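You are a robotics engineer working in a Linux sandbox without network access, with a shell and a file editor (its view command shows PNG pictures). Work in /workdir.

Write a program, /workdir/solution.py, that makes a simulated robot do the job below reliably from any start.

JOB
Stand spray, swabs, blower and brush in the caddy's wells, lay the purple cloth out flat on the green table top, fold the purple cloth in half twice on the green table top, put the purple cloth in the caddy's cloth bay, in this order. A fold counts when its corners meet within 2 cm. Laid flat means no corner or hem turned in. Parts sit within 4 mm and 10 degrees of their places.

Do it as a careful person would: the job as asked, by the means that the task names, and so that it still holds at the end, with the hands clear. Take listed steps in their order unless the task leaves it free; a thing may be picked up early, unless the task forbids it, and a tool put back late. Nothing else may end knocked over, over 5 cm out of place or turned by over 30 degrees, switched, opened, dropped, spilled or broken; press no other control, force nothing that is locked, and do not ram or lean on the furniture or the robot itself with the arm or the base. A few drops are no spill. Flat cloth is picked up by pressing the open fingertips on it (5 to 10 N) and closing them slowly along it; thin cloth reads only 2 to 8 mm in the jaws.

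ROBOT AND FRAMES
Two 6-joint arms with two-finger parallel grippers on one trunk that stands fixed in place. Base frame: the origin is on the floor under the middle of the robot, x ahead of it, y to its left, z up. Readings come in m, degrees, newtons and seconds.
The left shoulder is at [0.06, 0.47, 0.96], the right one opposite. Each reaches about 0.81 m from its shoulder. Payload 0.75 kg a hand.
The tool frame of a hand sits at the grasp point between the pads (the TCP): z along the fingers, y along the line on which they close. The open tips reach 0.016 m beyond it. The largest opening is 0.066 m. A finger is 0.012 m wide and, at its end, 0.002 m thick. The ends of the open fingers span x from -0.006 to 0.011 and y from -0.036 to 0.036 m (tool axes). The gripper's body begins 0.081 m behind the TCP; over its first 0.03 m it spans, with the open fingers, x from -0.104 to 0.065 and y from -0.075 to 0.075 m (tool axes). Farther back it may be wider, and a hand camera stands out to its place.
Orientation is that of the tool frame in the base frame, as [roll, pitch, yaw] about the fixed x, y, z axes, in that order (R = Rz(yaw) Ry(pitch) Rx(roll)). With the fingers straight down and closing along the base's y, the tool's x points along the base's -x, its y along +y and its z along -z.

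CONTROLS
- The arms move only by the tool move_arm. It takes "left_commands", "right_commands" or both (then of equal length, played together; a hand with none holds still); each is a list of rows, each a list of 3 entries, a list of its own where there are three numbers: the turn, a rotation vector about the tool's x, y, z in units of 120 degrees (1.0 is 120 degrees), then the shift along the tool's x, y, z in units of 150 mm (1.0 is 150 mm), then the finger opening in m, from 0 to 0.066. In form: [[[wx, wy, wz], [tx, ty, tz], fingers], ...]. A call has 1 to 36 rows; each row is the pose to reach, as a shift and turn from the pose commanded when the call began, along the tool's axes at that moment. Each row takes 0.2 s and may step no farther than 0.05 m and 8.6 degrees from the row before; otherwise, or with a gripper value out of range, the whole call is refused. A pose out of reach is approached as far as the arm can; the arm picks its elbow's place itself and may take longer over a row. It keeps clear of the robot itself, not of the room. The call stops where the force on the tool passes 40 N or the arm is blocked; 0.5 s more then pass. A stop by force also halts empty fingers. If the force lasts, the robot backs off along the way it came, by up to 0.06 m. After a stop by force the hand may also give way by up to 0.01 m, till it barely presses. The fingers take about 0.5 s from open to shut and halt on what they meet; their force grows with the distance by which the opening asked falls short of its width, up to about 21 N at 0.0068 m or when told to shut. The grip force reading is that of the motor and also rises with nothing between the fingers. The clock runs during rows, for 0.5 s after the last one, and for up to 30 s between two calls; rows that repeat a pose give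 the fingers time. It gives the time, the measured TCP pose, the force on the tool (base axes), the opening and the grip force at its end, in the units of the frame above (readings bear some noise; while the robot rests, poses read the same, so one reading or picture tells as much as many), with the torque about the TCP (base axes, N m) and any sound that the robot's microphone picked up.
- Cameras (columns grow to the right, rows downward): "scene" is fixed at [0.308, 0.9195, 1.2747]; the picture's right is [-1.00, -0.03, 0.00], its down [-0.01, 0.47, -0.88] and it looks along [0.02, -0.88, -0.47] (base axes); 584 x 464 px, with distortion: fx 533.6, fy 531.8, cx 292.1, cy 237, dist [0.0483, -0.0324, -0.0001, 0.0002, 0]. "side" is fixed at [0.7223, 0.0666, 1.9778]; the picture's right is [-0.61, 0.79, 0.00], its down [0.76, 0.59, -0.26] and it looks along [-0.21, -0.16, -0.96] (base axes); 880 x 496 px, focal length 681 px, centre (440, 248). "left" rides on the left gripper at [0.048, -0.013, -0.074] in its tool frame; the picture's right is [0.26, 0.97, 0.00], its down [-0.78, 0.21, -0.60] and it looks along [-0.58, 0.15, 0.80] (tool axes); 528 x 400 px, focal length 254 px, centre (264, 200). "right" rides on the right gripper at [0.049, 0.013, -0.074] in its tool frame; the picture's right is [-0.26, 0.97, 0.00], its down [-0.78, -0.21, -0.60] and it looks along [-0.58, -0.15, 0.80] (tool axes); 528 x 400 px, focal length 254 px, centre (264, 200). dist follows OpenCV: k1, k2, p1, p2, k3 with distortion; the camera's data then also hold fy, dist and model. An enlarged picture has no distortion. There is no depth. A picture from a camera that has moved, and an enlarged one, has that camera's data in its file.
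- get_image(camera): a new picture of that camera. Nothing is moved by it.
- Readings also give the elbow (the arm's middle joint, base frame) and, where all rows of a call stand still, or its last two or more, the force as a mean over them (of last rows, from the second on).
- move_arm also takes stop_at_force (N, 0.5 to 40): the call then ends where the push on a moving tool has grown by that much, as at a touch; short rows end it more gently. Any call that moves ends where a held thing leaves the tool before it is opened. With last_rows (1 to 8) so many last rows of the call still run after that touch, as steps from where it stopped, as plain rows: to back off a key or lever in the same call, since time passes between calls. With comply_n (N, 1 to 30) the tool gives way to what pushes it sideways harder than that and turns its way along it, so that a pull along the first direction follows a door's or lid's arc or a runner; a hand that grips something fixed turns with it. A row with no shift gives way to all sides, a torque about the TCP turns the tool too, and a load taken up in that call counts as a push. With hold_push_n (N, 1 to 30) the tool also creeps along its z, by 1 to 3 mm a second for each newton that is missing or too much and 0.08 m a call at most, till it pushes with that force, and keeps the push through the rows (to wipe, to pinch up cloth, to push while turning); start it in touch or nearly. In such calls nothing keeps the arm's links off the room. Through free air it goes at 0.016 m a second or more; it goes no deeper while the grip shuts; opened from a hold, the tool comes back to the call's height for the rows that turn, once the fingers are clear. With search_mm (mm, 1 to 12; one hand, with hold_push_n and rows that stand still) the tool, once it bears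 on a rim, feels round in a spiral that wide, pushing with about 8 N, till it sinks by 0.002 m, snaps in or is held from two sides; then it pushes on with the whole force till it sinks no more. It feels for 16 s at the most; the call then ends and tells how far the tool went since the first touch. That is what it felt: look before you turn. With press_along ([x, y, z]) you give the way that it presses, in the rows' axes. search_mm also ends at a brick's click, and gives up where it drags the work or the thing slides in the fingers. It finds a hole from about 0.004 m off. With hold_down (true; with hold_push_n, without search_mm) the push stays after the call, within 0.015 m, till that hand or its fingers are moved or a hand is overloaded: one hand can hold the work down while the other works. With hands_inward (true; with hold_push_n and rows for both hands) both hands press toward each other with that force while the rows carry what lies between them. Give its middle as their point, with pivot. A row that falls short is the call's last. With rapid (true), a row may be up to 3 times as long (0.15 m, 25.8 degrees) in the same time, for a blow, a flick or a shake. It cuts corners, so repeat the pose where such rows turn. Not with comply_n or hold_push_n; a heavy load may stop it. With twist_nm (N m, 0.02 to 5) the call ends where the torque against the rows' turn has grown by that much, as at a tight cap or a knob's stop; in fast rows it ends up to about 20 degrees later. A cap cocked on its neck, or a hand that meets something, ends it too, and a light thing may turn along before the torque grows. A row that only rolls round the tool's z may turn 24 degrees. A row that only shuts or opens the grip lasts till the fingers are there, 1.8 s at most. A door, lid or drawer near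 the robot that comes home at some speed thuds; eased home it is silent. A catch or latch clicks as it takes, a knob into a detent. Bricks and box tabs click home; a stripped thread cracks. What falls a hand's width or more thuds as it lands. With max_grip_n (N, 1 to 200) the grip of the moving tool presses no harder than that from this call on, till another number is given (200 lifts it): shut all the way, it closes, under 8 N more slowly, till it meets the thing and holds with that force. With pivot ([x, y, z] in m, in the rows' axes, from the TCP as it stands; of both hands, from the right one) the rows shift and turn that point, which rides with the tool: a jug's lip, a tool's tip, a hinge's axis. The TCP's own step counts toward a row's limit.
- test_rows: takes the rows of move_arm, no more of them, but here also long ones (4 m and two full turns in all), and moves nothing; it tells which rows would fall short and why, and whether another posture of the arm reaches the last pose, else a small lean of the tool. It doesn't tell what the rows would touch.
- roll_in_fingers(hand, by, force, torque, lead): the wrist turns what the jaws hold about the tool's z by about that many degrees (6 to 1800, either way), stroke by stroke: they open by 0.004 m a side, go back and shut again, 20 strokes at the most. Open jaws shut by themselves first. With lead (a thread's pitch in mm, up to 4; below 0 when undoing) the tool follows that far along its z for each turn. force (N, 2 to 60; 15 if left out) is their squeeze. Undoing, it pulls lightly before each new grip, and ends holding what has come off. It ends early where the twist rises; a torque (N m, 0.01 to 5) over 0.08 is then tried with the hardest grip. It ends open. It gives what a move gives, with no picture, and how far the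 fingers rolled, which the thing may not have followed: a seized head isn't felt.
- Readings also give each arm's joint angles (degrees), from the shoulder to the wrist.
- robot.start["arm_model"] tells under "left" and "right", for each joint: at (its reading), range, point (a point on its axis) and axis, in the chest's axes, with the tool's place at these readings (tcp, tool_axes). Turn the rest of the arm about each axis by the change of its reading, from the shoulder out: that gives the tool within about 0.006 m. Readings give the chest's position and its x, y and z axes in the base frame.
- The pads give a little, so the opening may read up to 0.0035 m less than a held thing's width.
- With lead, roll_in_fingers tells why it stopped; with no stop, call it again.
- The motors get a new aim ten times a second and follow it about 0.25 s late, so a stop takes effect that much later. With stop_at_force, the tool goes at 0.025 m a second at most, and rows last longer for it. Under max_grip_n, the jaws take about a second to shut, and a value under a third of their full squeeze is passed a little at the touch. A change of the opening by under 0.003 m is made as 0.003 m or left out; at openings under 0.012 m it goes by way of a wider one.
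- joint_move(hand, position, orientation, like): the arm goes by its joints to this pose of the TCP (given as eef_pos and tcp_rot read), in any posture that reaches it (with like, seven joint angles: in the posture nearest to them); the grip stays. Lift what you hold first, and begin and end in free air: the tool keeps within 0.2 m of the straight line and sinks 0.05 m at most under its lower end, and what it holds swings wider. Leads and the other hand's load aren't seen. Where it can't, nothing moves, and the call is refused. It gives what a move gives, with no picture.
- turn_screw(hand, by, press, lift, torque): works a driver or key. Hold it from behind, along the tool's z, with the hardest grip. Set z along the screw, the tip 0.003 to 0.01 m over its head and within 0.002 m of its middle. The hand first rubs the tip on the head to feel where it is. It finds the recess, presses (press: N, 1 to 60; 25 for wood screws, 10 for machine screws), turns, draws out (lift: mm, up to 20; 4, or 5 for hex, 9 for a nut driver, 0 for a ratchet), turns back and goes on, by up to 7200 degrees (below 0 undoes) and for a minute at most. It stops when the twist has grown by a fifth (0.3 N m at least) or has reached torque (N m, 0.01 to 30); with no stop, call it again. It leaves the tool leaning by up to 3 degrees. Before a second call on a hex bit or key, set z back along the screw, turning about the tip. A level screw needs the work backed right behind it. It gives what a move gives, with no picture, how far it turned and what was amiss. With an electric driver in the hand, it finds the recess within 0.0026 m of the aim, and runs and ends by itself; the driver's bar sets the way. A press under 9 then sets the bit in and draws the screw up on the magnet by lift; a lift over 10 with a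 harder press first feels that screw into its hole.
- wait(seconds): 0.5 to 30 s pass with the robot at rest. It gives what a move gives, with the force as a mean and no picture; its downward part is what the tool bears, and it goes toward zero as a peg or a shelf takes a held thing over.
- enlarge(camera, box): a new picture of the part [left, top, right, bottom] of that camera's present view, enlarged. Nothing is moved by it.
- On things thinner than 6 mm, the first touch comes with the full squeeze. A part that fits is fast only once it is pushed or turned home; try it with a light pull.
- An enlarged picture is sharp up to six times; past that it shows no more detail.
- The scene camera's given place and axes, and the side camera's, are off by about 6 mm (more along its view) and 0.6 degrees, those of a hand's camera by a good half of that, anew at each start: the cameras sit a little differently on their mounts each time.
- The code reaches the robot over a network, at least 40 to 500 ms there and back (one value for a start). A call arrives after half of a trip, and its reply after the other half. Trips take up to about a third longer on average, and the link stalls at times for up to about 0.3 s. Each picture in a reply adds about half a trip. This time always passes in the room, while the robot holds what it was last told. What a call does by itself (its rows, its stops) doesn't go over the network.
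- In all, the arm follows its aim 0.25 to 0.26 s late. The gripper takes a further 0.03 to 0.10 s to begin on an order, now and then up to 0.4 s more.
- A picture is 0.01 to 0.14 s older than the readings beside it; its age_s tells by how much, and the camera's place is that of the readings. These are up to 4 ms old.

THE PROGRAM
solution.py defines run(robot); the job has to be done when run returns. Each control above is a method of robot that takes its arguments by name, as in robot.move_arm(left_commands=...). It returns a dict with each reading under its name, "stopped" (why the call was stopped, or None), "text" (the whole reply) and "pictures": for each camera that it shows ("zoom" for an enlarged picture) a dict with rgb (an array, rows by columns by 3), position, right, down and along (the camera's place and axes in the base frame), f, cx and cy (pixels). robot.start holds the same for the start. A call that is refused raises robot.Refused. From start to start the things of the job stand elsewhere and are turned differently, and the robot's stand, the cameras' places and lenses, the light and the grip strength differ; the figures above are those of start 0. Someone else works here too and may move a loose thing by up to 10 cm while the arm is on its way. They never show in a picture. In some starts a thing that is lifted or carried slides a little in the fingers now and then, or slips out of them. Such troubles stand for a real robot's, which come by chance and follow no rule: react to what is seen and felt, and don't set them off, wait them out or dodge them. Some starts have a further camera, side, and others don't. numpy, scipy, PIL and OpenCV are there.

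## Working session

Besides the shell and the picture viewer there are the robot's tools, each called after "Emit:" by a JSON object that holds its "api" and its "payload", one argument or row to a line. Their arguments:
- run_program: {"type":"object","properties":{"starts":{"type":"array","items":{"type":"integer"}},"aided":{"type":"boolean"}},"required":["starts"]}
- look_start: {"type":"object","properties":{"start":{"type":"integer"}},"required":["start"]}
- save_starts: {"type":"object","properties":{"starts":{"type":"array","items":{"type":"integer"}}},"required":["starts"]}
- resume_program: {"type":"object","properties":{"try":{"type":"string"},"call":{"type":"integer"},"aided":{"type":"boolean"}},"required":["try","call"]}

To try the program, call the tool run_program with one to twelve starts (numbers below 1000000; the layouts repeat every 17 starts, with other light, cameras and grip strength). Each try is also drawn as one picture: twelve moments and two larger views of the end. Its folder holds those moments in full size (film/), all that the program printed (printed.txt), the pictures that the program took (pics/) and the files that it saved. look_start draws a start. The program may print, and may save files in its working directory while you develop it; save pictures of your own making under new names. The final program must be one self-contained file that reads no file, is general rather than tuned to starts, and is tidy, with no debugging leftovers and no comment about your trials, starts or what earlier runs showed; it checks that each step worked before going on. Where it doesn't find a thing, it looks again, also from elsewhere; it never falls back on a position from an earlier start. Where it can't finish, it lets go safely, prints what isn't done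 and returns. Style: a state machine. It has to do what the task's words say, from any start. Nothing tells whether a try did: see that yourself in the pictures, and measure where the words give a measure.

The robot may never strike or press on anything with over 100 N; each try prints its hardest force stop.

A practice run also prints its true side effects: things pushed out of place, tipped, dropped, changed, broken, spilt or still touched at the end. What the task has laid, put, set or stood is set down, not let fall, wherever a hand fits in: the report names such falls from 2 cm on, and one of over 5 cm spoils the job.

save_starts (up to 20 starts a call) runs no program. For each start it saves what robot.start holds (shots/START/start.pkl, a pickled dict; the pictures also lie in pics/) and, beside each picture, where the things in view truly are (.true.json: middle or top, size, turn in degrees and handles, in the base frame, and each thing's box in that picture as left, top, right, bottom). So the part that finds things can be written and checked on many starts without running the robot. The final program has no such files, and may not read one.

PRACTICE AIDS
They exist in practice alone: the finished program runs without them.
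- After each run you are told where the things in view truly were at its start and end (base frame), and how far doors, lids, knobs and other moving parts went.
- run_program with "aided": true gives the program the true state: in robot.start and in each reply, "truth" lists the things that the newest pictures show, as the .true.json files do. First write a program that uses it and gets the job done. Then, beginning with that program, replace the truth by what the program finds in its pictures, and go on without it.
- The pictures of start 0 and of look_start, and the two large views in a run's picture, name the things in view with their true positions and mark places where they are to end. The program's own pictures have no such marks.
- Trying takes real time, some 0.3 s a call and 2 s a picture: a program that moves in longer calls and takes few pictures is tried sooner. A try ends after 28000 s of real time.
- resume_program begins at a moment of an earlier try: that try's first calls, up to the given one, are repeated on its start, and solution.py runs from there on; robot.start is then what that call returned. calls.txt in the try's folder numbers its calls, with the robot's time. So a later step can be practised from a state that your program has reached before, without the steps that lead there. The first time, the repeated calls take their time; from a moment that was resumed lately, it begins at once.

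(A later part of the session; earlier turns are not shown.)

```bash
cd /workdir && cat src/g_spread.py && cat src/e_clothsight.py
```

```text
# ------------------------------------------------------------------ laying the cloth out flat

class Spreader:
    """Opens the cloth: hangs it from two corners and draws it onto the table over the near edge."""

    def __init__(self, hands):
        self.hands, self.site, self.arms = hands, hands.site, hands.arms
        self.smoothed = []      # the corners that were smoothed since the cloth was laid: (place, what it lacked)
        self.tried = []         # the pairs of places at which the cloth could not be lifted
        self.shifts = 0         # how often it was slid since it was lifted

    @property
    def edge(self):
        return max(self.site.table.low[0], Site.STAND_X) + 0.007

    @property
    def brink(self):
        """The x at which the cloth hangs before it is drawn onto the table."""
        return max(self.edge - 0.06, Site.STAND_X + 0.022)

    @property
    def wall(self):
        """The y at which the caddy begins."""
        return self.site.caddy.pose.point(np.r_[Caddy.HALF, 0] * [[1, -1, 0], [-1, -1, 0]])[:, 1].min()

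    @property
    def lane(self):
        """The y along which the left hand draws the cloth, past the caddy."""
        return self.wall - 0.046

    def choose_pairs(self, cloth):
        """Pairs of corners for the left and the right hand, the likeliest ends of one hem first.

        Best, the cloth lies to the right of the way from one to the other: it is then laid with the same face up.
        Of a cloth that was laid before, the left hem is taken: what the hands spoilt then comes to hang free.
        """
        ways = (160, 55), (55, -55), (-160, -55), (125, -125), (90, -90)
        pairs = [(cloth.extreme(a, 0.03), cloth.extreme(b, 0.03)) for a, b in ways]
        if cloth.area < 0.3 * CLOTH_SIDE ** 2:
            left, right = cloth.extreme(80, 0.06), cloth.extreme(-110, 0.075)
            far = cloth.between(left, right)
            pairs = [(far, right), (left, far)][::1 if far.quality > 0.1 else -1] + [(left, right)] + pairs
        pairs = [(left, right) for left, right in pairs if 0.1 < norm(left.tip - right.tip) < 1.08 * CLOTH_SIDE]
        return sorted(pairs, key=lambda pair: sum(norm(pair[0].tip - a) + norm(pair[1].tip - b) < 0.04 for a, b in self.tried))

    def plan_pinches(self, left, right):
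        """For each hand a pose to take its corner in, and how it turns to bring the hem in line; or None.

        The jaws close along the hem, so that the hem stays straight between the hands.
        """
        line, choices = unit(right.tip - left.tip), []
        for hand, corner, aside in zip(HANDS, (left, right), (0.0, 0.24)):
            hem = max((side * hem for hem in corner.hems for side in (-1, 1)), key=lambda hem: hem @ line)
            way, arm, yaws = heading(hem if corner.quality > 0.3 else line), self.arms[hand], []
            by = wrap(-90 - way)
            for side, off in itertools.product((90, -90), (0, -15, 15, -30, 30)):
                first = wrap(way + side + off - arm.bearing(corner.tip))
                last = first + arm.bearing(corner.tip) + by - arm.bearing((self.edge + 0.2, self.lane - aside))
                if abs(first) < 158 and abs(last) < 150:
                    yaws.append(((off / 25) ** 2 + (first / 250) ** 2 + (last / 100) ** 2, way + side + off))
            choices.append([(cost, pose, by) for cost, pose in itertools.islice(self.hands.pinches(hand, corner, yaws), 16)])
            if not choices[-1]:
                return None
        pairs = sorted(itertools.product(*choices), key=lambda pair: pair[0][0] + pair[1][0])
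        return next(((a[1:], b[1:]) for a, b in pairs[:120] if self.hands.apart(a[1].shifted(0.04 * UP), b[1])), None)

    def shift_for(self, cloth, corners):
        """A slide and turn that keep the cloth on the free table and let the hands take two corners; or None."""
        steps, front = np.arange(-0.4, 0.4, 0.02), self.site.caddy.pose.p[0] - Caddy.HALF[0]
        moves = []
        for angle in (0, -15, 15, -30, 30):
            shifts = np.array(list(itertools.product(steps, steps, [angle])))
            points = cloth.moved(cloth.outline[::10], (0, 0, angle)) + shifts[:, None, :2]
            moves += list(shifts[(points[..., 0].min(1) > max(self.edge, Site.STAND_X + 0.03) + 0.006)
                                 & ((points - (front, self.wall)).min(2).max(1) < -0.015)])

        def moved(move):
            return [Corner(cloth.moved(corner.tip, move), direction(heading(corner.inward) + move[2]), corner.quality)
                    for corner in corners]

        def strain(move):
            reaches = [norm(corner.tip - arm.shoulder[:2]) for corner, arm in zip(moved(move), self.arms.values())]
            return (0.05 * norm(move[:2]) + (move[2] / 200) ** 2
                    + 10 * norm(np.maximum(np.subtract(reaches, (0.59, 0.66)), 0)) ** 2)

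        def works(move):
            return self.plan_pinches(*moved(move))

        first = next(filter(works, sorted(moves, key=strain)[:16]), None)
        if first is None:
            return None
        move = np.mean([move for move in moves if norm(move - first) < 0.03 and works(move)], axis=0)
        return move if norm(move) > 0.012 else None

    def shift(self, cloth, move):
        """Slides and turns the whole cloth, by a spot from which it trails along like that."""
        DEV.show("   shift", move)  # DEV
        self.shifts += 1
        way = unit(move[:2])
        ahead = 0.55 * ((cloth.outline - cloth.middle) @ way).max()
        aside = np.clip(0.14 * cloth.area * np.radians(move[2]) / max(norm(move[:2]), 0.01), -0.09, 0.09)
        spot = cloth.inside(cloth.middle + ahead * way + aside * direction(heading(way) - 90), 0.03)
        self.hands.drag(spot, cloth.moved(spot, move) - spot, move[2])

    def hang(self, corners, plan):
        """Lifts the cloth by two corners and stretches it. Returns the hands' axes and their distance."""
        hands = self.hands
        hands.make_way()
        for hand, corner, (pose, _) in zip(HANDS, corners, plan):
            hands.pinch(hand, pose, corner.inward)
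        a, b = (self.arms[hand].pose.tip[:2] for hand in HANDS)
        goal, by, way = np.array([self.edge + 0.1, self.lane - 0.02]), wrap(-90 - heading(b - a)), []
        for share, height in ((0.05, 0.1), (0.3, 0.2), (0.65, 0.29), (1, 0.34)):
            tip = at(a + share * (goal - a), TABLE_Z + height)
            line = at(direction(heading(b - a) + share * by), 0) * min(norm(b - a), 0.21)
            axes = [spin(share * own) @ steeper(pose.R, 45 - 25 * share) for pose, own in plan]
            way.append(hands.both_aloft((tip, tip + line), axes))
        hands.together(way)
        return axes, hands.stretch() - 0.004

    def lay(self, axes, span, overturned):
        """Draws the hanging cloth onto the table, away from the robot; the table's edge opens what is curled under."""
        hands, edge, brink = self.hands, self.edge, self.brink
        if brink < edge:
            way, far = [(brink, 0.34), (brink, 0.2), (brink, 0.06), (edge + 0.02, 0.04), (edge + 0.1, 0.03)], edge + 0.325
        else:
            way = [(brink + x, height) for x, height in ((0, 0.34), (0, 0.3), (0.05, 0.22), (0.13, 0.13), (0.22, 0.05))]
            far = brink + 0.315

        def places(x):
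            return [np.array([x, self.wall - 0.03 - hands.GAP - aside]) for aside in (0, span)]

        for x in np.arange(far, way[-1][0], -0.012):
            level = [hands.level_like(hand, [place, place + (0, 0.025 * side)], R)
                     for hand, place, R, side in zip(HANDS, places(x), axes, (1, -1))]
            if all(R is not None for R in level):
                end = [tip_pose(at(place, TABLE_Z + 0.012), R) for place, R in zip(places(x), level)]
                if hands.apart(*end):
                    break
        else:
            x, overturned = way[-1][0] + 0.04, True
            end = hands.both_aloft([at(place, TABLE_Z + 0.016) for place in places(x)], axes)
        DEV.snap("hang", "scene")  # DEV
        hands.together([hands.both_aloft([at(place, TABLE_Z + height) for place in places(mark)], axes)
                        for mark, height in way] + [[pose.shifted(0.012 * UP) for pose in end], end])
        DEV.snap("laid"); DEV.show("   laid", overturned, "short %.3f" % (far - x), "t", DEV.time)  # DEV
        hands.middle = np.mean(places(x - 0.1), 0)
        for hand, outward in () if overturned else (("right", direction(-90)), ("left", direction(90))):
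            hands.unpinch(hand, outward)
        DEV.snap("unpinched")  # DEV
        hands.release("right")
        self.draw_on(places(x - 0.008), np.array([far - x, 0]))

    def draw_on(self, places, rest):
        """Takes the left hand off the hem between two places; if it was too short, the right draws the cloth on."""
        hands, pose = self.hands, None
        for share in (0.5, 0.65, 0.8, 1) if norm(rest) > 0.01 else ():
            place = places[0] + share * (places[1] - places[0])
            poses = (tip_pose(at(place, TABLE_Z), R) for yaw in (0, 15, 30, 50)
                     for R in hands.levels("right", [place, place + rest], yaw))
            pose = next((pose for pose in poses if all(hands.apart(self.arms["left"].pose.shifted(a * UP), pose.shifted(b * UP))
                                                       for a, b in ((0, 0), (0, 0.1), (0.06, 0)))), None)
            if pose:
                hands.touch("right", pose, hands.GAP, 3)
                break
        hands.release("left")
        if pose:
            hands.slide("right", rest)
            hands.middle = hands.middle + rest

    def open_out(self, cloth):
        """One step toward an open cloth: slides it within reach, or hangs and lays it."""
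        over = self.edge + 0.004 - cloth.outline[:, 0].min()
        if over > 0 and self.shifts < 5:
            hangs = np.ptp(cloth.outline[cloth.outline[:, 0] < self.edge + 0.004, 1])
            self.shift(cloth, np.array([min(over + 0.03 + 0.3 * hangs, 0.12), 0, 0]))
            return
        pairs = self.choose_pairs(cloth)
        for may_shift in self.shifts < 3, self.shifts < 6:
            for left, right in pairs:
                plan = self.plan_pinches(left, right)
                DEV.show("   pair", DEV.which(self.site, left), DEV.which(self.site, right), plan is not None)  # DEV
                if plan:
                    self.tried.append((left.tip, right.tip))
                    self.shifts = 0
                    overturned = (cloth.middle - left.tip) @ direction(heading(right.tip - left.tip) + 90) > 0
                    axes, span = self.hang((left, right), plan)
                    if span > CLOTH_SIDE - 0.025:   # these are opposite corners: it would only be laid doubled
                        self.put_down()
                    else:
                        self.lay(axes, span, overturned)
                    self.tried, self.smoothed = [], []
                    return
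                by = self.shift_for(cloth, (left, right)) if may_shift else None
                if by is not None:
                    self.shift(cloth, by)
                    return
        self.shifts = 0
        self.shift(cloth, at(np.array([self.edge + 0.17, self.lane - 0.15]) - cloth.middle, -20))

    def rough_corners(self, sheet):
        """The corners that are turned in or stand up, and that smoothing has not yet failed to help."""
        rough = []
        for k, tip in enumerate(sheet.corners if sheet.open else []):
            before = [lack for way, lack in self.smoothed if way @ unit(tip - sheet.middle) > 0.8]
            helped = not before or len(before) < 3 and sheet.lacks[k] < before[-1] - 0.004
            if helped and (sheet.lacks[k] > Sheet.ROUND or sheet.raised[k] > 0.005):
                rough.append(k)
        return rough

    def smooth(self, cloth, sheet):
        """Sweeps the rough corners outward, from behind where their tips lie if they are turned in."""
        done, corners = False, self.rough_corners(sheet)
        for k in corners:
            out, first = unit(sheet.corners[k] - sheet.middle), max(2 * sheet.lacks[k] + 0.018, 0.045)
            if self.hands.smooth(sheet.corners[k] - first * out, out):
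                DEV.show("   smoothed", k, "%.3f" % first)  # DEV
                if first > 0.062:
                    self.hands.smooth(sheet.corners[k] - 0.048 * out, out)
                self.smoothed.append((out, sheet.lacks[k]))
                done = True
        if not done and sheet.outline[:, 1].max() > self.wall - 0.09:
            self.shift(cloth, np.array([0, self.wall - 0.11 - sheet.outline[:, 1].max(), 0]))
        elif not done:
            self.smoothed += [(unit(sheet.corners[k] - sheet.middle), 0.0) for k in corners]

    def put_down(self):
        """Lets go of the cloth, wherever the hands are; a hand that holds it aloft first lays it on the table."""
        hands = self.hands
        aloft = [hand for hand, arm in self.arms.items()
                 if hands.holds(hand) and (arm.pose.tip[2] > TABLE_Z + 0.06 or arm.pose.tip[0] < self.edge + 0.08)]
        for hand, arm in self.arms.items():
            arm.aim = arm.read
            if hand not in aloft[-1:] and (arm.opening < 0.02 or arm.pose.tip[2] < TABLE_Z + 0.1):
                hands.release(hand)
        if hands.span() < 0.3:
            hands.part()
        for hand in aloft[-1:]:
            pose, y = self.arms[hand].pose, self.lane - (0.05 if hand == "left" else 0.15)
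            self.site.use(hand)
            way = ((pose.tip, 0.34), ((self.edge + 0.06, y), 0.34), ((self.edge + 0.16, y), 0.12), ((self.edge + 0.22, y), 0.025))
            self.site.move(hand, *[hands.aloft(hand, at(place, TABLE_Z + height), steeper(pose.R, 10)) for place, height in way])
            hands.release(hand)
            hands.middle = np.array([self.edge + 0.15, y])
# ------------------------------------------------------------------ seeing the cloth

CLOTH_Z = TABLE_Z + 0.002
CLOTH_SIDE = 0.31


def purpleness(view):
    """Near 1 on the cloth, 0 off it, passing through one half at its edge."""
    r, g, b, _ = shares(view.rgb * (view.balance / view.balance.mean()), 0.6)
    near = ndimage.binary_dilation(ndimage.binary_opening((b - g > 0.05) & (r - g > 0.015)), iterations=4)
    return np.clip(0.5 + ((r + b) / 2 - g - 0.01) / 0.08, 0, 1) * near


class Corner:
    """A point of the cloth's outline that sticks out."""

    def __init__(self, tip, inward, quality):
        self.tip, self.inward, self.quality = tip, inward, quality

    @property
    def hems(self):
        return [direction(heading(self.inward) + side) for side in (-45, 45)]


class Footprint:
    """Where the cloth lies: the part of a level plane that no view shows bare."""

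    def __init__(self, views, middle, half, cell=0.001, z=CLOTH_Z):
        self.views, self.cell, self.origin, self.z = views, cell, np.asarray(middle)[:2] - half, z
        steps = np.arange(int(2 * half / cell)) * cell
        grid = np.stack(np.broadcast_arrays(self.origin[0] + steps[None], self.origin[1] + steps[:, None], z), -1)
        self.layers = np.array([view.sample(purpleness(view), grid) for view in views])
        self.seen = np.array([view.sample(~view.hidden, grid) > 0.99 for view in views])
        self.pictures = [view.sample(view.rgb, grid) for view in views]
        self.known = self.seen.any(0)
        level = np.where(self.seen, self.layers, 1).min(0) * self.known
        labels, count = ndimage.label(ndimage.binary_closing(level > 0.5, iterations=2))
        sizes = np.bincount(labels.ravel())[1:]
        self.mask = ndimage.binary_fill_holes(labels == 1 + sizes.argmax()) if count else labels > 0
        self.area = self.mask.sum() * cell ** 2
        self.found = self.area > 3e-4
        if self.found:
            contour = max(cv2.findContours(np.uint8(self.mask), cv2.RETR_EXTERNAL, cv2.CHAIN_APPROX_NONE)[0], key=len)
            self.outline = self.evenly(self.origin + contour[:, 0] * cell)
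            self.middle = self.origin + np.array(ndimage.center_of_mass(self.mask))[::-1] * cell

    def registered_views(self):
        """The views, each shifted by the few millimetres that make it agree with the others on a flat outline."""
        widths, seen = self.margins
        shared = seen.all(0)
        if shared.mean() < 0.5:
            return self.views
        views = []
        for view, own in zip(self.views, widths[:, shared] - widths[:, shared].mean(0)):
            shift = least_squares(lambda d: self.normals[shared] @ d - own, [0, 0], loss="cauchy", f_scale=0.001).x
            views.append(view.placed(view.pose.shifted(at(-np.clip(shift, -0.005, 0.005), 0))))
        return views

    @staticmethod
    def evenly(points):
        """The closed line again, counter-clockwise, with a point every millimetre."""
        points = ndimage.gaussian_filter1d(points, 1.0, axis=0, mode="wrap")
        if cv2.contourArea(np.float32(points), True) < 0:
            points = points[::-1]
        points = np.r_[points, points[:1]]
        length = np.r_[0, np.cumsum(np.linalg.norm(np.diff(points, axis=0), axis=1))]
        marks = np.arange(0, length[-1], 0.001)
        return np.c_[np.interp(marks, length, points[:, 0]), np.interp(marks, length, points[:, 1])]

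    def read(self, image, points):
        cells = (np.asarray(points, float) - self.origin) / self.cell
        return ndimage.map_coordinates(np.asarray(image, np.float32), [cells[..., 1], cells[..., 0]], order=1)

    @property
    def unseen(self):
        """The points of the outline beyond which nothing was seen."""
        return self.outline[self.read(ndimage.binary_erosion(self.known, iterations=3), self.outline) < 0.5]

    def normals(self):
        along = np.roll(self.outline, -5, 0) - np.roll(self.outline, 5, 0)
        return np.c_[along[:, 1], -along[:, 0]] / np.maximum(np.linalg.norm(along, axis=1, keepdims=True), 1e-9)

    def rim(self, by):
        """Points, a centimetre apart, that lie so far outside the outline."""
        return self.outline[::10] + by * self.normals[::10]

    def margins(self):
        """For each view and each point of the outline: how far out the cloth shows, and whether that was seen."""
        strips = self.outline[:, None] + np.arange(-0.003, 0.015, 0.001)[:, None] * self.normals[:, None]
        return (np.array([self.read(layer, strips).sum(1) * 0.001 for layer in self.layers]),
                np.array([self.read(seen, strips).min(1) > 0.5 for seen in self.seen]))

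    def blur(self):
        """For each point of the outline, how far the views disagree on it. They agree only at the table's level."""
        widths, seen = self.margins
        spread = np.where(seen, widths, 0).max(0) - np.where(seen, widths, 1).min(0)
        return ndimage.median_filter(np.maximum(spread, 0), 9, mode="wrap")

    def inside(self, point, depth):
        """The place nearest to a point that lies so deep within the outline, or as deep as any."""
        depths = ndimage.distance_transform_edt(self.mask) * self.cell
        places = self.origin + np.argwhere(depths >= min(depth, 0.8 * depths.max()))[:, ::-1] * self.cell
        return places[np.linalg.norm(places - point, axis=1).argmin()]

    def moved(self, points, move):
        """Where points of the cloth get to when it is slid and turned by (x, y, degrees)."""
        return self.middle + move[:2] + (points - self.middle) @ spin(move[2])[:2, :2].T

    def index(self, point):
        return int(np.linalg.norm(self.outline - point, axis=1).argmin())

    def extreme(self, facing, within=0.02):
        """The point that sticks out farthest toward a heading, or a likely true corner near it."""
        i = int((self.outline @ direction(facing)).argmax())
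        tip = self.outline[i]
        near = [corner for corner in self.corners if norm(corner.tip - tip) < (within if corner.quality > 0.1 else 0.02)]
        blunt = Corner(tip, unit(self.outline.take([i - 30, i + 30], 0, mode="wrap").mean(0) - tip), 0.0)
        return max(near, key=lambda corner: corner.quality - 5 * norm(corner.tip - tip), default=blunt)

    def between(self, a, b):
        """The likeliest true corner to the left of the way from one corner to another."""
        aside = heading(b.tip - a.tip) + 90
        likely = (corner for corner in self.corners
                  if corner.quality > 0.1 and (corner.tip - a.tip) @ direction(aside) > 0.03 and norm(corner.tip - b.tip) > 0.1)
        return next(likely, None) or self.extreme(aside)

    def corners(self, leg=22):
        """The points that stick out, the likeliest true corner first."""
        line, count = self.outline, len(self.outline)
        before, after = line - np.roll(line, 12, 0), np.roll(line, -12, 0) - line
        bend = np.arctan2(before[:, 0] * after[:, 1] - before[:, 1] * after[:, 0], (before * after).sum(1))
        peaks = np.nonzero((bend > 0.7) & (bend == ndimage.maximum_filter1d(bend, 21, mode="wrap")))[0]
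        corners = []
        for i in peaks:
            sides, crooked = [], 0.0
            for sign in (-1, 1):
                points = line[(i + sign * np.arange(4, leg + 1)) % count]
                way = np.linalg.svd(points - points.mean(0))[2][0]
                way *= np.sign(way @ (points[-1] - points[0]))
                crooked = max(crooked, np.std((points - points.mean(0)) @ [way[1], -way[0]]))
                sides.append((points.mean(0), way))
            (p, a), (q, b) = sides
            angle = np.degrees(np.arccos(np.clip(a @ b, -1, 1)))
            if not 30 < angle < 140:
                continue
            tip = p + a * np.linalg.solve(np.c_[a, -b], q - p)[0]
            blunt = max(np.linalg.norm(line - tip, axis=1).min() - 0.002, 0)
            faults = [(angle - 90) / 12, blunt / 0.002, crooked / 0.0012,
                      self.raised(tip, a, b) / 0.004, self.uneven(tip, a, b) / 0.08]
            corners.append(Corner(tip, unit(a + b), np.exp(-0.5 * norm(faults) ** 2)))
        return sorted(corners, key=lambda c: -c.quality)

    def raised(self, tip, a, b):
        """How much the views disagree about a corner's two edges: they agree only at the table's level."""
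        worst = 0.0
        for along, other in ((a, b), (b, a)):
            out = -unit(other - along * (other @ along))
            strip = tip + np.arange(0.002, 0.02, 0.002)[:, None, None] * along + np.arange(-0.003, 0.015, 0.001)[:, None] * out
            widths = [self.read(layer, strip).sum(1).mean() * 0.001
                      for layer, seen in zip(self.layers, self.seen) if self.read(seen, strip).min() > 0.5]
            if widths:
                worst = max(worst, np.ptp(widths))
        return worst

    def uneven(self, tip, a, b):
        """How much the shade varies within a corner; a single flat layer is evenly lit."""
        u, v = np.meshgrid(*[np.arange(0.004, 0.024, 0.001)] * 2)
        patch = tip + u[..., None] * a + v[..., None] * b
        shades = [self.read(cv2.GaussianBlur(picture[..., 1], (0, 0), 1.0), patch)
                  for picture, seen in zip(self.pictures, self.seen) if self.read(seen, patch).min() > 0.5]
        return float(np.median([s.std() / (s.mean() + 5) for s in shades])) if shades else 0.1


class Sheet:
    """The four-sided shape of cloth that lies open or folded. Its corners run counter-clockwise."""

    ROUND = 0.0105      # how much a corner may lack without being turned in

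    def __init__(self, cloth):
        angle = cv2.minAreaRect(np.float32(cloth.outline))[2]
        lines = [self.hem(cloth, angle + 90 * k) for k in range(4)]
        self.corners = np.array([np.linalg.solve([a[0], b[0]], [a[1], b[1]]) for a, b in zip(lines[-1:] + lines, lines)])
        self.sides = np.linalg.norm(np.roll(self.corners, -1, 0) - self.corners, axis=1)
        self.area, self.fill = cloth.area, cloth.area / cv2.contourArea(np.float32(self.corners))
        self.outline, self.normals = cloth.outline, cloth.normals
        # how much is missing at each corner, and how far it stands up
        self.lacks = np.array([((cloth.outline - tip) @ unit(self.middle - tip)).min() for tip in self.corners])
        self.raised = np.array([np.sort(cloth.blur.take(cloth.index(tip) + np.arange(-25, 26), mode="wrap"))[-18]
                                for tip in self.corners])

    @staticmethod
    def hem(cloth, facing):
        """The straight side that faces about this way: its outward normal, and its offset along that."""
        points = cloth.outline[cloth.normals @ direction(facing) > 0.8]
        if len(points) < 20:
            return direction(facing), (cloth.outline @ direction(facing)).max()
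        normals = direction(facing + np.arange(-12, 12.1, 0.5)).T
        offsets = normals @ points.T
        marks = offsets.max(1)[:, None] - np.arange(0, 0.03, 0.001)
        beyond = offsets[:, None] - marks[..., None]
        support = np.exp(-0.5 * (beyond / 0.002) ** 2).sum(2) - (beyond > 0.005).sum(2)
        i, j = np.unravel_index(support.argmax(), support.shape)
        return normals[i], marks[i, j] + np.mean(beyond[i, j][abs(beyond[i, j]) < 0.004])

    @property
    def middle(self):
        return self.corners.mean(0)

    @property
    def open(self):
        """Whether it is spread to about its full size, though corners may be turned in."""
        return self.sides.min() > 0.9 * CLOTH_SIDE and self.fill > 0.92 and self.lacks.max() < 0.055

    @property
    def flat(self):
        return self.sides.min() > 0.95 * CLOTH_SIDE and self.area > 0.965 * CLOTH_SIDE ** 2 and self.lacks.max() < self.ROUND

    def folded(self, times):
        """Whether it has the size of the cloth folded in half so often; layers that don't meet make it larger."""
        sizes = np.sort([self.sides[::2].mean(), self.sides[1::2].mean()])
        excess = sizes - CLOTH_SIDE * np.array([0.5, 1 / times])
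        return self.fill > 0.9 and excess.min() > -0.025 and excess.max() < 0.025

    def side_facing(self, way):
        """The number of the side that faces most this way. Side k runs from corner k to the next."""
        return int(np.argmax([unit(self.on_side(k) - self.middle) @ way for k in range(4)]))

    def on_side(self, k, share=0.5):
        return self.corners[k % 4] + share * (self.corners[(k + 1) % 4] - self.corners[k % 4])

    def moved_onto(self, cloth, by, edge):
        """The same shape after a slide of about `by`, fitted to as much of it as lies beyond the table's edge."""
        def placed(x, points):
            return self.middle + by + x[:2] + (points - self.middle) @ spin(x[2] * 200)[:2, :2].T

        keep = np.nonzero(self.outline[:, 0] + by[0] > edge + 0.03)[0][::4]
        depth = (ndimage.distance_transform_edt(cloth.mask) - ndimage.distance_transform_edt(~cloth.mask)) * cloth.cell
        x = np.zeros(3)
        for scale in (0.01, 0.002):
            x = least_squares(lambda x: cloth.read(depth, placed(x, self.outline[keep])), x, loss="cauchy",
                              f_scale=scale, diff_step=None, jac="3-point", x_scale=0.01).x
        other = copy.copy(self)
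        other.corners, other.outline = placed(x, self.corners), placed(x, self.outline)
        other.misfit = np.percentile(abs(cloth.read(depth, other.outline[keep])), 85)
        return other
```

```bash
cd /workdir && ls runs | cut -d_ -f1 | uniq -c | tail -15; grep -h -E "^(fold|stow)|shut|widths" runs/084_start*/log.txt | cut -c1-110 | head -120
```

```text
      1 078
      1 079
      1 080
      1 081
      1 082
      1 083
     12 084
      1 085
      1 086
      1 087
      1 088
      1 089
      1 090
      1 091
      1 092
fold  call 382 t 757.4 real 37.2
   widths [0.0018, 0.0021]
fold  call 434 t 866.0 real 40.9
   widths [0.0021, 0.0088]
fold  call 394 t 698.8 real 31.4
fold  call 594 t 1126.6 real 46.0
fold  call 342 t 646.3 real 30.1
fold  call 379 t 712.9 real 32.3
fold  call 292 t 529.6 real 24.5
   widths [0.0017, 0.0015]
fold  call 339 t 616.1 real 28.7
   widths [0.0024, 0.0029]
stow  call 374 t 686.5 real 32.7
   widths [0.0026, 0.0031]
fold  call 272 t 510.6 real 23.7
   widths [0.0016, 0.0019]
fold  call 321 t 607.8 real 28.3
   widths [0.0024, 0.0024]
stow  call 355 t 675.9 real 32.8
   widths [0.0024, 0.0024]
```

```bash
cd /workdir && cat src/a_core.py
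```

```text
"""Stands four things in a caddy's wells, then spreads a cloth, folds it twice and puts it in the caddy's bay.

The hands' cameras do the seeing. Pictures of the caddy first tell how far off the arms' readings are;
after that, places are in the base frame, in metres and degrees. The class Job is the state machine.
"""
import collections
import contextlib
import copy
import functools
import itertools
import re

import cv2
import numpy as np
from scipy import ndimage
from scipy.optimize import least_squares, minimize
from scipy.spatial.transform import Rotation

UP = np.array([0.0, 0.0, 1.0])
FINGERS_DOWN = np.diag([-1.0, 1.0, -1.0])
OPEN = 0.066
TIP = np.array([0.003, 0.0, 0.016])     # midway between the fingertips, tool frame
HANDS = ("left", "right")


class Trouble(Exception):
    """A step did not work."""


class GiveUp(Exception):
    """The job cannot be finished."""


# ------------------------------------------------------------------ geometry

def unit(v):
    v = np.asarray(v, float)
    return v / max(np.linalg.norm(v), 1e-12)


def norm(v):
    return float(np.linalg.norm(v))


def at(xy, z):
    return np.array([xy[0], xy[1], z], float)


def heading(v):
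    return float(np.degrees(np.arctan2(v[1], v[0])))


def direction(degrees):
    return np.array([np.cos(np.radians(degrees)), np.sin(np.radians(degrees))])


def wrap(degrees, period=360.0):
    return (degrees + period / 2) % period - period / 2


def turn(rotvec):
    return cv2.Rodrigues(np.asarray(rotvec, float).reshape(3))[0]


def rotvec_of(matrix):
    return Rotation.from_matrix(matrix).as_rotvec()


def swing(a, b):
    """The least turn that takes direction a to direction b."""
    return turn(unit(np.cross(a, b)) * np.arccos(np.clip(unit(a) @ unit(b), -1, 1)))


def spin(degrees):
    return turn(UP * np.radians(degrees))


def hand_axes(yaw, lean=0.0, toward=None):
    """Fingers down, the camera facing `yaw`; then the fingers lean by `lean` toward a heading."""
    way = direction(yaw if toward is None else toward)
    return turn(np.radians(lean) * np.array([way[1], -way[0], 0.0])) @ spin(yaw) @ FINGERS_DOWN


def lean_and_yaw(axes):
    """Splits a hand's orientation into its lean (a level rotation vector) and its yaw."""
    lean = unit(np.cross(-UP, axes[:, 2])) * np.arccos(np.clip(-axes[2, 2], -1, 1))
    return lean, heading((turn(-lean) @ axes @ FINGERS_DOWN)[:, 0])


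def steeper(axes, most):
    """The axes, leaning by no more than so many degrees."""
    lean, yaw = lean_and_yaw(axes)
    return turn(unit(lean) * min(norm(lean), np.radians(most))) @ hand_axes(yaw)


class Pose:
    def __init__(self, p, R):
        self.p, self.R = np.array(p, float), np.array(R, float)

    def __matmul__(self, other):
        return Pose(self.p + self.R @ other.p, self.R @ other.R)

    def inverse(self):
        return Pose(-self.R.T @ self.p, self.R.T)

    def point(self, local):
        return self.p + np.asarray(local) @ self.R.T

    def local(self, point):
        return (np.asarray(point) - self.p) @ self.R

    def shifted(self, by):
        return Pose(self.p + by, self.R)

    @property
    def tip(self):
        return self.point(TIP)


def tip_pose(tip, axes):
    return Pose(np.asarray(tip) - axes @ TIP, axes)


class View:
    """A picture with the pose of the camera that took it."""

    def __init__(self, picture):
        self.rgb = np.asarray(picture["rgb"])
        u, _, v = np.linalg.svd(np.array([picture[k] for k in ("right", "down", "along")], float).T)
        self.pose = Pose(picture["position"], u @ v)
        self.f = float(picture["f"])
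        self.centre = np.array([picture["cx"], picture["cy"]]) - 0.5
        self.hidden = np.zeros(self.rgb.shape[:2], bool)
        self.paints = None

    def placed(self, pose):
        other = copy.copy(self)
        other.pose = pose
        return other

    def nudged(self, x):
        return self.placed(Pose(self.pose.p + x[:3], turn(x[3:6]) @ self.pose.R))

    def project(self, points):
        d = self.pose.local(points)
        return self.centre + self.f * d[..., :2] / np.maximum(d[..., 2:], 1e-3)

    def rays(self, pixels):
        d = (np.asarray(pixels, float) - self.centre) / self.f
        return np.concatenate([d, np.ones(d.shape[:-1] + (1,))], -1) @ self.pose.R.T

    def on_plane(self, pixels, z):
        d = self.rays(pixels)
        return self.pose.p + d * (z - self.pose.p[2]) / np.minimum(d[..., 2:], -1e-3)

    def sample(self, image, points, outside=0.0):
        q = np.clip(self.project(points), -1e4, 1e4).astype(np.float32)
        return cv2.remap(np.asarray(image, np.float32), q[..., 0], q[..., 1], cv2.INTER_LINEAR,
                         borderValue=outside)


def shares(rgb, blur=0.8):
    """The red, green and blue share of every pixel, and its brightness."""
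    f = cv2.GaussianBlur(rgb.astype(np.float32), (0, 0), blur)
    total = f.sum(2) + 9
    return (f[..., 0] + 3) / total, (f[..., 1] + 3) / total, (f[..., 2] + 3) / total, f.max(2)


def is_green(rgb):
    r, g, b, _ = shares(rgb)
    return (g - r > 0.035) & (g - b > 0.015)


def is_yellow(rgb):
    r, g, b, _ = shares(rgb)
    return (r - b > 0.16) & (g > 0.6 * r) & (r > g) & (g - b > 0.1)


class Probes:
    """Short lines in a picture, across the points of a model's outline."""

    def __init__(self, view, points, tangents, inward, reach):
        self.q = view.project(points)
        self.t = view.project(points + 1e-4 * tangents) - self.q
        self.t /= np.maximum(np.linalg.norm(self.t, axis=1, keepdims=True), 1e-9)
        n = np.c_[-self.t[:, 1], self.t[:, 0]]
        self.normals = n * np.sign(((view.project(points + 1e-4 * inward) - self.q) * n).sum(1))[:, None]
        self.s = np.arange(-reach - 2, reach + 2.01, 0.5)
        self.free = self.read(np.float32(view.hidden), 0, 1).max(1) == 0

    def read(self, image, aside=0, outside=0, way=cv2.INTER_LINEAR):
        where = (self.q + aside * self.t)[:, None] + self.s[:, None] * self.normals[:, None]
        where = np.clip(where, -1e4, 1e4).astype(np.float32)
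        return cv2.remap(image, where[..., 0], where[..., 1], way, borderValue=outside)

    def slope(self, image):
        """How the image rises inward along each line, per pixel."""
        profile = sum(self.read(image, aside) for aside in (-1, 0, 1)) / 3
        return 2 * ndimage.gaussian_filter1d(profile, 1.4, axis=1, order=1)

    def edges(self, strength, least, weight=1.0):
        """Which lines have a peak of strength, and the pixels of these peaks."""
        k, i = np.arange(len(self.q)), np.clip(3 + (strength * weight)[:, 3:-3].argmax(1), 4, len(self.s) - 5)
        a, b, c = strength[k, i - 1], strength[k, i], strength[k, i + 1]
        offset = self.s[i] + 0.5 * np.clip(0.5 * (a - c) / np.minimum(a - 2 * b + c, -1e-6), -1, 1)
        return self.free & (b > least) & (b >= a) & (b >= c), self.q + offset[:, None] * self.normals


# ------------------------------------------------------------------ the arms

class Arm:
    """Kinematics of one arm, with the errors of its joints and of its camera's mount."""

    LENGTH, HAND = 0.601, 0.2
    # one sigma of: six joint offsets, the give of four joints under weight, camera shift and turn
    SPREAD = np.r_[[0.025] * 6, 0.003, 0.005, 0.012, 0.012, [0.004] * 3, [0.006] * 3]

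    def __init__(self, name, start):
        model = start["arm_model"][name]
        self.name = name
        self.moving = [i for i, (low, high) in enumerate(model["range"]) if high > low]
        chest = Pose(start["chest position"], np.eye(3))
        self.axes = np.array([unit(model["axis"][i]) for i in self.moving])
        self.points = chest.point([model["point"][i] for i in self.moving])
        self.rest = np.radians(model["at"])[self.moving]
        self.limits = np.radians(model["range"])[self.moving]
        u, _, v = np.linalg.svd(np.array(model["tool_axes"]).T)
        self.tool = Pose(chest.point(model["tcp"]), u @ v)
        self.shoulder = self.points[1]
        self.errors = np.zeros(len(self.SPREAD))
        self.note(start)
        self.aim = self.read
        self.pressed = False    # after pressing, the command lies some way beyond the aim
        self.opening = OPEN
        self.mount = self.read.inverse() @ View(start["pictures"][name]).pose

    def note(self, reply):
        self.q = np.radians(reply[self.name + "_joint angles"])[self.moving]
        self.read = Pose(reply[self.name + "_eef_pos"],
                         Rotation.from_euler("xyz", reply[self.name + "_tcp_rot"], degrees=True).as_matrix())
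        self.width = reply[self.name + "_gripper_width"]
        self.squeeze = reply[self.name + "_finger_force"]
        self.force = np.array(reply[self.name + "_ft_force"])
        self.torque = reply[self.name + "_ft_torque"] - np.cross(self.read.R @ TIP, self.force)    # about the fingertips

    def chain(self, q):
        """The joints' axes and points and the tool's pose at these angles."""
        R, t, axes, points = np.eye(3), np.zeros(3), [], []
        for axis, point, angle in zip(self.axes, self.points, q - self.rest):
            axes.append(R @ axis)
            points.append(R @ point + t)
            step = turn(axis * angle)
            t, R = t + R @ (point - step @ point), R @ step
        return np.array(axes), np.array(points), Pose(t, R) @ self.tool

    def weight_torques(self, q):
        axes, points, tool = self.chain(q)
        masses = [(0.8, (points[1] + points[2]) / 2, 1), (0.7, (points[2] + points[4]) / 2, 2),
                  (0.8, tool.point([0, 0, -0.12]), 4)]
        return np.array([sum(-9.81 * m * ((c[1] - p[1]) * a[0] - (c[0] - p[0]) * a[1])
                             for m, c, last in masses if j <= last)
                         for j, (a, p) in enumerate(zip(axes, points)) if 1 <= j <= 4])

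    def joint_errors(self, q, errors):
        return errors[:6] + np.r_[0, errors[6:10] * self.weight_torques(q), 0]

    def correction(self, q, errors=None):
        """The motion that takes the tool from where it is read to where it is."""
        errors = self.errors if errors is None else errors
        return self.chain(q + self.joint_errors(q, errors))[2] @ self.chain(q)[2].inverse()

    def camera(self, q, read_camera, errors=None):
        errors = self.errors if errors is None else errors
        return self.correction(q, errors) @ read_camera @ Pose(errors[10:13], turn(errors[13:16]))

    @property
    def pose(self):
        return self.correction(self.q) @ self.read

    def bearing(self, point):
        return heading(np.asarray(point)[:2] - self.shoulder[:2])

    def solve(self, pose, seed=None):
        """The joint readings at which the tool truly has this pose, or None."""
        if seed is None:
            q = self.rest.copy()
            q[0] += np.radians(wrap(self.bearing(pose.p) - self.bearing(self.tool.p))) * self.axes[0, 2]
            yaw = wrap(lean_and_yaw(pose.R)[1] - self.bearing(pose.p))
            q[5] = np.radians(yaw) * np.sign(self.axes[5, 2])
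        else:
            q = seed + self.joint_errors(seed, self.errors)
        for _ in range(40):
            axes, points, tool = self.chain(q)
            miss = np.r_[pose.p - tool.p, 0.2 * rotvec_of(pose.R @ tool.R.T)]
            if norm(miss) < 2e-5:
                return q - self.joint_errors(q, self.errors)
            jacobian = np.c_[np.cross(axes, tool.p - points), 0.2 * axes].T
            step = np.linalg.solve(jacobian.T @ jacobian + 2e-5 * np.eye(6), jacobian.T @ miss)
            q = q + step * min(1.0, 0.4 / norm(step))
        return None

    def spans(self, pose):
        return norm(pose.point([0, 0, -self.HAND]) - self.shoulder) <= self.LENGTH

    def posture(self, pose, margin):
        """The joint readings for a pose if they keep so many degrees from their stops, else None."""
        q = self.solve(pose) if self.spans(pose) else None
        if q is None or self.flips(q):
            return None
        slack = np.radians(margin)
        return q if np.all((q > self.limits[:, 0] + slack) & (q < self.limits[:, 1] - slack)) else None

    @staticmethod
    def flips(q):
        """Whether the wrist is so straight, or its forearm so rolled, that it may flip over."""
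        roll, pitch = np.degrees(q[3:5])
        return abs(roll) > 85 or pitch < 8 + 0.35 * abs(roll)

    def between(self, a, b, share):
        """The pose part of the way from a to b; the wrist never turns through its stops."""
        (lean_a, yaw_a), (lean_b, yaw_b) = lean_and_yaw(a.R), lean_and_yaw(b.R)
        yaw_a = self.bearing(a.p) + wrap(yaw_a - self.bearing(a.p))
        yaw_b = self.bearing(b.p) + wrap(yaw_b - self.bearing(b.p))
        R = turn(lean_a + share * (lean_b - lean_a)) @ spin(yaw_a + share * (yaw_b - yaw_a)) @ FINGERS_DOWN
        return self.drawn_in(tip_pose(a.tip + share * (b.tip - a.tip), R))

    def drawn_in(self, pose):
        """The pose, or the nearest one at the same height that the arm is long enough for."""
        wrist = pose.point([0, 0, -self.HAND]) - self.shoulder
        spare = np.sqrt(max(self.LENGTH ** 2 - wrist[2] ** 2, 0.01)) - norm(wrist[:2])
        return pose.shifted(at(min(spare, 0) * unit(wrist[:2]), 0))

    def steps_needed(self, a, b, step, degrees):
        marks = [self.between(a, b, s).R for s in np.linspace(0, 1, 5)]
        angle = 4 * max(np.degrees(norm(rotvec_of(m.T @ n))) for m, n in zip(marks, marks[1:]))
        return int(np.ceil(max(norm(b.p - a.p) / step, angle / degrees, 1e-6)))


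class Rig:
    """Moves the hands and takes pictures, in true coordinates."""

    def __init__(self, robot):
        self.robot, self.start = robot, robot.start
        self.arms = {name: Arm(name, robot.start) for name in HANDS}
        self.reply = robot.start

    def note(self, reply):
        self.reply = reply
        for arm in self.arms.values():
            arm.note(reply)
        return reply

    def send(self, rows, **options):
        """One call. rows: for each hand a list of (pose as read, finger opening). Returns why it stopped, if it did."""
        commands = {}
        for name, line in rows.items():
            aim = self.arms[name].aim
            commands[name + "_commands"] = [
                [(np.degrees(rotvec_of(aim.R.T @ pose.R)) / 120).tolist(), (aim.local(pose.p) / 0.15).tolist(),
                 float(np.clip(opening, 0, OPEN))] for pose, opening in line]
        try:
            reply = self.note(self.robot.move_arm(**commands, **options))
        except self.robot.Refused as refusal:
            raise Trouble(f"a move was refused ({refusal})")
        stopped = reply["stopped"]
        for name, line in rows.items():
            arm = self.arms[name]
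            arm.aim, arm.opening = line[-1]
            arm.pressed |= "hold_push_n" in options
            if not stopped and not arm.pressed and norm(arm.read.p - arm.aim.p) > 0.045:
                stopped = f"the {name} hand fell short"
                DEV.show("   !! short", arm.read.p, arm.aim.p, reply["text"][:300])  # DEV
        for name in rows if stopped else ():
            self.arms[name].aim = self.arms[name].read
        return stopped

    def follow(self, paths, step=0.04, openings=None, rest=0, **options):
        """Takes the hands through their waypoints together. Returns why it stopped, if it did."""
        pace = 3 if options.get("rapid") else 1
        here = {name: self.aimed(name) for name in paths}
        seeds = {name: self.arms[name].q for name in paths}
        marks = [{name: self.arms[name].aim for name in paths}]
        for leg in zip(*paths.values()):
            goals = dict(zip(paths, leg))
            count = max(self.arms[n].steps_needed(here[n], goals[n], step, 7.5 * pace) for n in paths)
            for i in range(1, count + 1):
                for name in paths:
                    arm = self.arms[name]
                    seeds[name] = arm.solve(arm.between(here[name], goals[name], i / count), seeds[name])
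                    if seeds[name] is None or abs(seeds[name][5]) > arm.limits[5, 1]:
                        raise Trouble(f"the {name} hand's way leads out of its reach")
                poses = {name: self.arms[name].chain(seeds[name])[2] for name in paths}
                marks += self.short_steps(marks[-1], poses, pace)
            here = goals
        marks = marks[1:] + marks[-1:] * rest
        for first in range(0, len(marks), 36):
            stopped = self.send({name: [(mark[name], (openings or {}).get(name, self.arms[name].opening))
                                        for mark in marks[first:first + 36]] for name in paths}, **options)
            if stopped:
                return stopped
        for arm in map(self.arms.get, paths):
            if arm.pressed:
                arm.aim, arm.pressed = arm.read, False
        return None

    @staticmethod
    def short_steps(a, b, pace):
        """Rows from the poses a to the poses b, none longer than a row may be."""
        turns = {name: rotvec_of(b[name].R @ a[name].R.T) for name in a}
        count = 1 + int(max(max(norm(b[n].p - a[n].p) / 0.049, norm(turns[n]) / 0.148) for n in a) / pace)
        return [{name: Pose(a[name].p + share * (b[name].p - a[name].p), turn(share * turns[name]) @ a[name].R)
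                 for name in a} for share in np.arange(1, count + 1) / count]

    def unwind(self, name, pose):
        """Goes by the joints to a pose in free air, in the arm's usual posture."""
        arm = self.arms[name]
        q = arm.solve(pose)
        read, like = arm.chain(q)[2], np.zeros(7)
        like[arm.moving] = np.degrees(q)
        with contextlib.suppress(self.robot.Refused):
            self.note(self.robot.joint_move(hand=name, position=read.p.tolist(), like=like.tolist(),
                                            orientation=Rotation.from_matrix(read.R).as_euler("xyz", True).tolist()))
        arm.aim, arm.pressed = arm.read, False

    def aimed(self, name):
        arm = self.arms[name]
        return arm.correction(arm.q) @ arm.aim

    def go(self, name, *poses, opening=None, **options):
        return self.follow({name: poses}, openings=None if opening is None else {name: opening}, **options)

    def settle(self, name, pose, within=0.002, tries=3):
        """Corrects the hand until it rests at the pose."""
        arm = self.arms[name]
        for _ in range(tries):
            if norm(arm.pose.tip - pose.tip) < within and norm(rotvec_of(arm.pose.R.T @ pose.R)) < 0.012:
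                break
            arm.aim = arm.read
            self.go(name, pose)

    def set_fingers(self, openings, rows=1, **options):
        """Moves only the fingers, evenly over so many rows."""
        lines = {}
        for name, opening in openings.items():
            arm = self.arms[name]
            lines[name] = [(arm.aim, w) for w in np.linspace(arm.opening, opening, rows + 1)[1:]]
        return self.send(lines, **options)

    def look(self, camera, box=None):
        if box is None:
            view = View(self.robot.get_image(camera=camera)["pictures"][camera])
        else:
            view = View(self.robot.enlarge(camera=camera, box=[int(v) for v in box])["pictures"]["zoom"])
        if camera in self.arms:
            arm = self.arms[camera]
            view.arm, view.q, view.read, view.width = arm, arm.q, view.pose, arm.width
            view.pose = arm.camera(arm.q, view.read)
            view.hand = view.pose @ (arm.mount @ Pose(arm.errors[10:13], turn(arm.errors[13:16]))).inverse()
        return view
```

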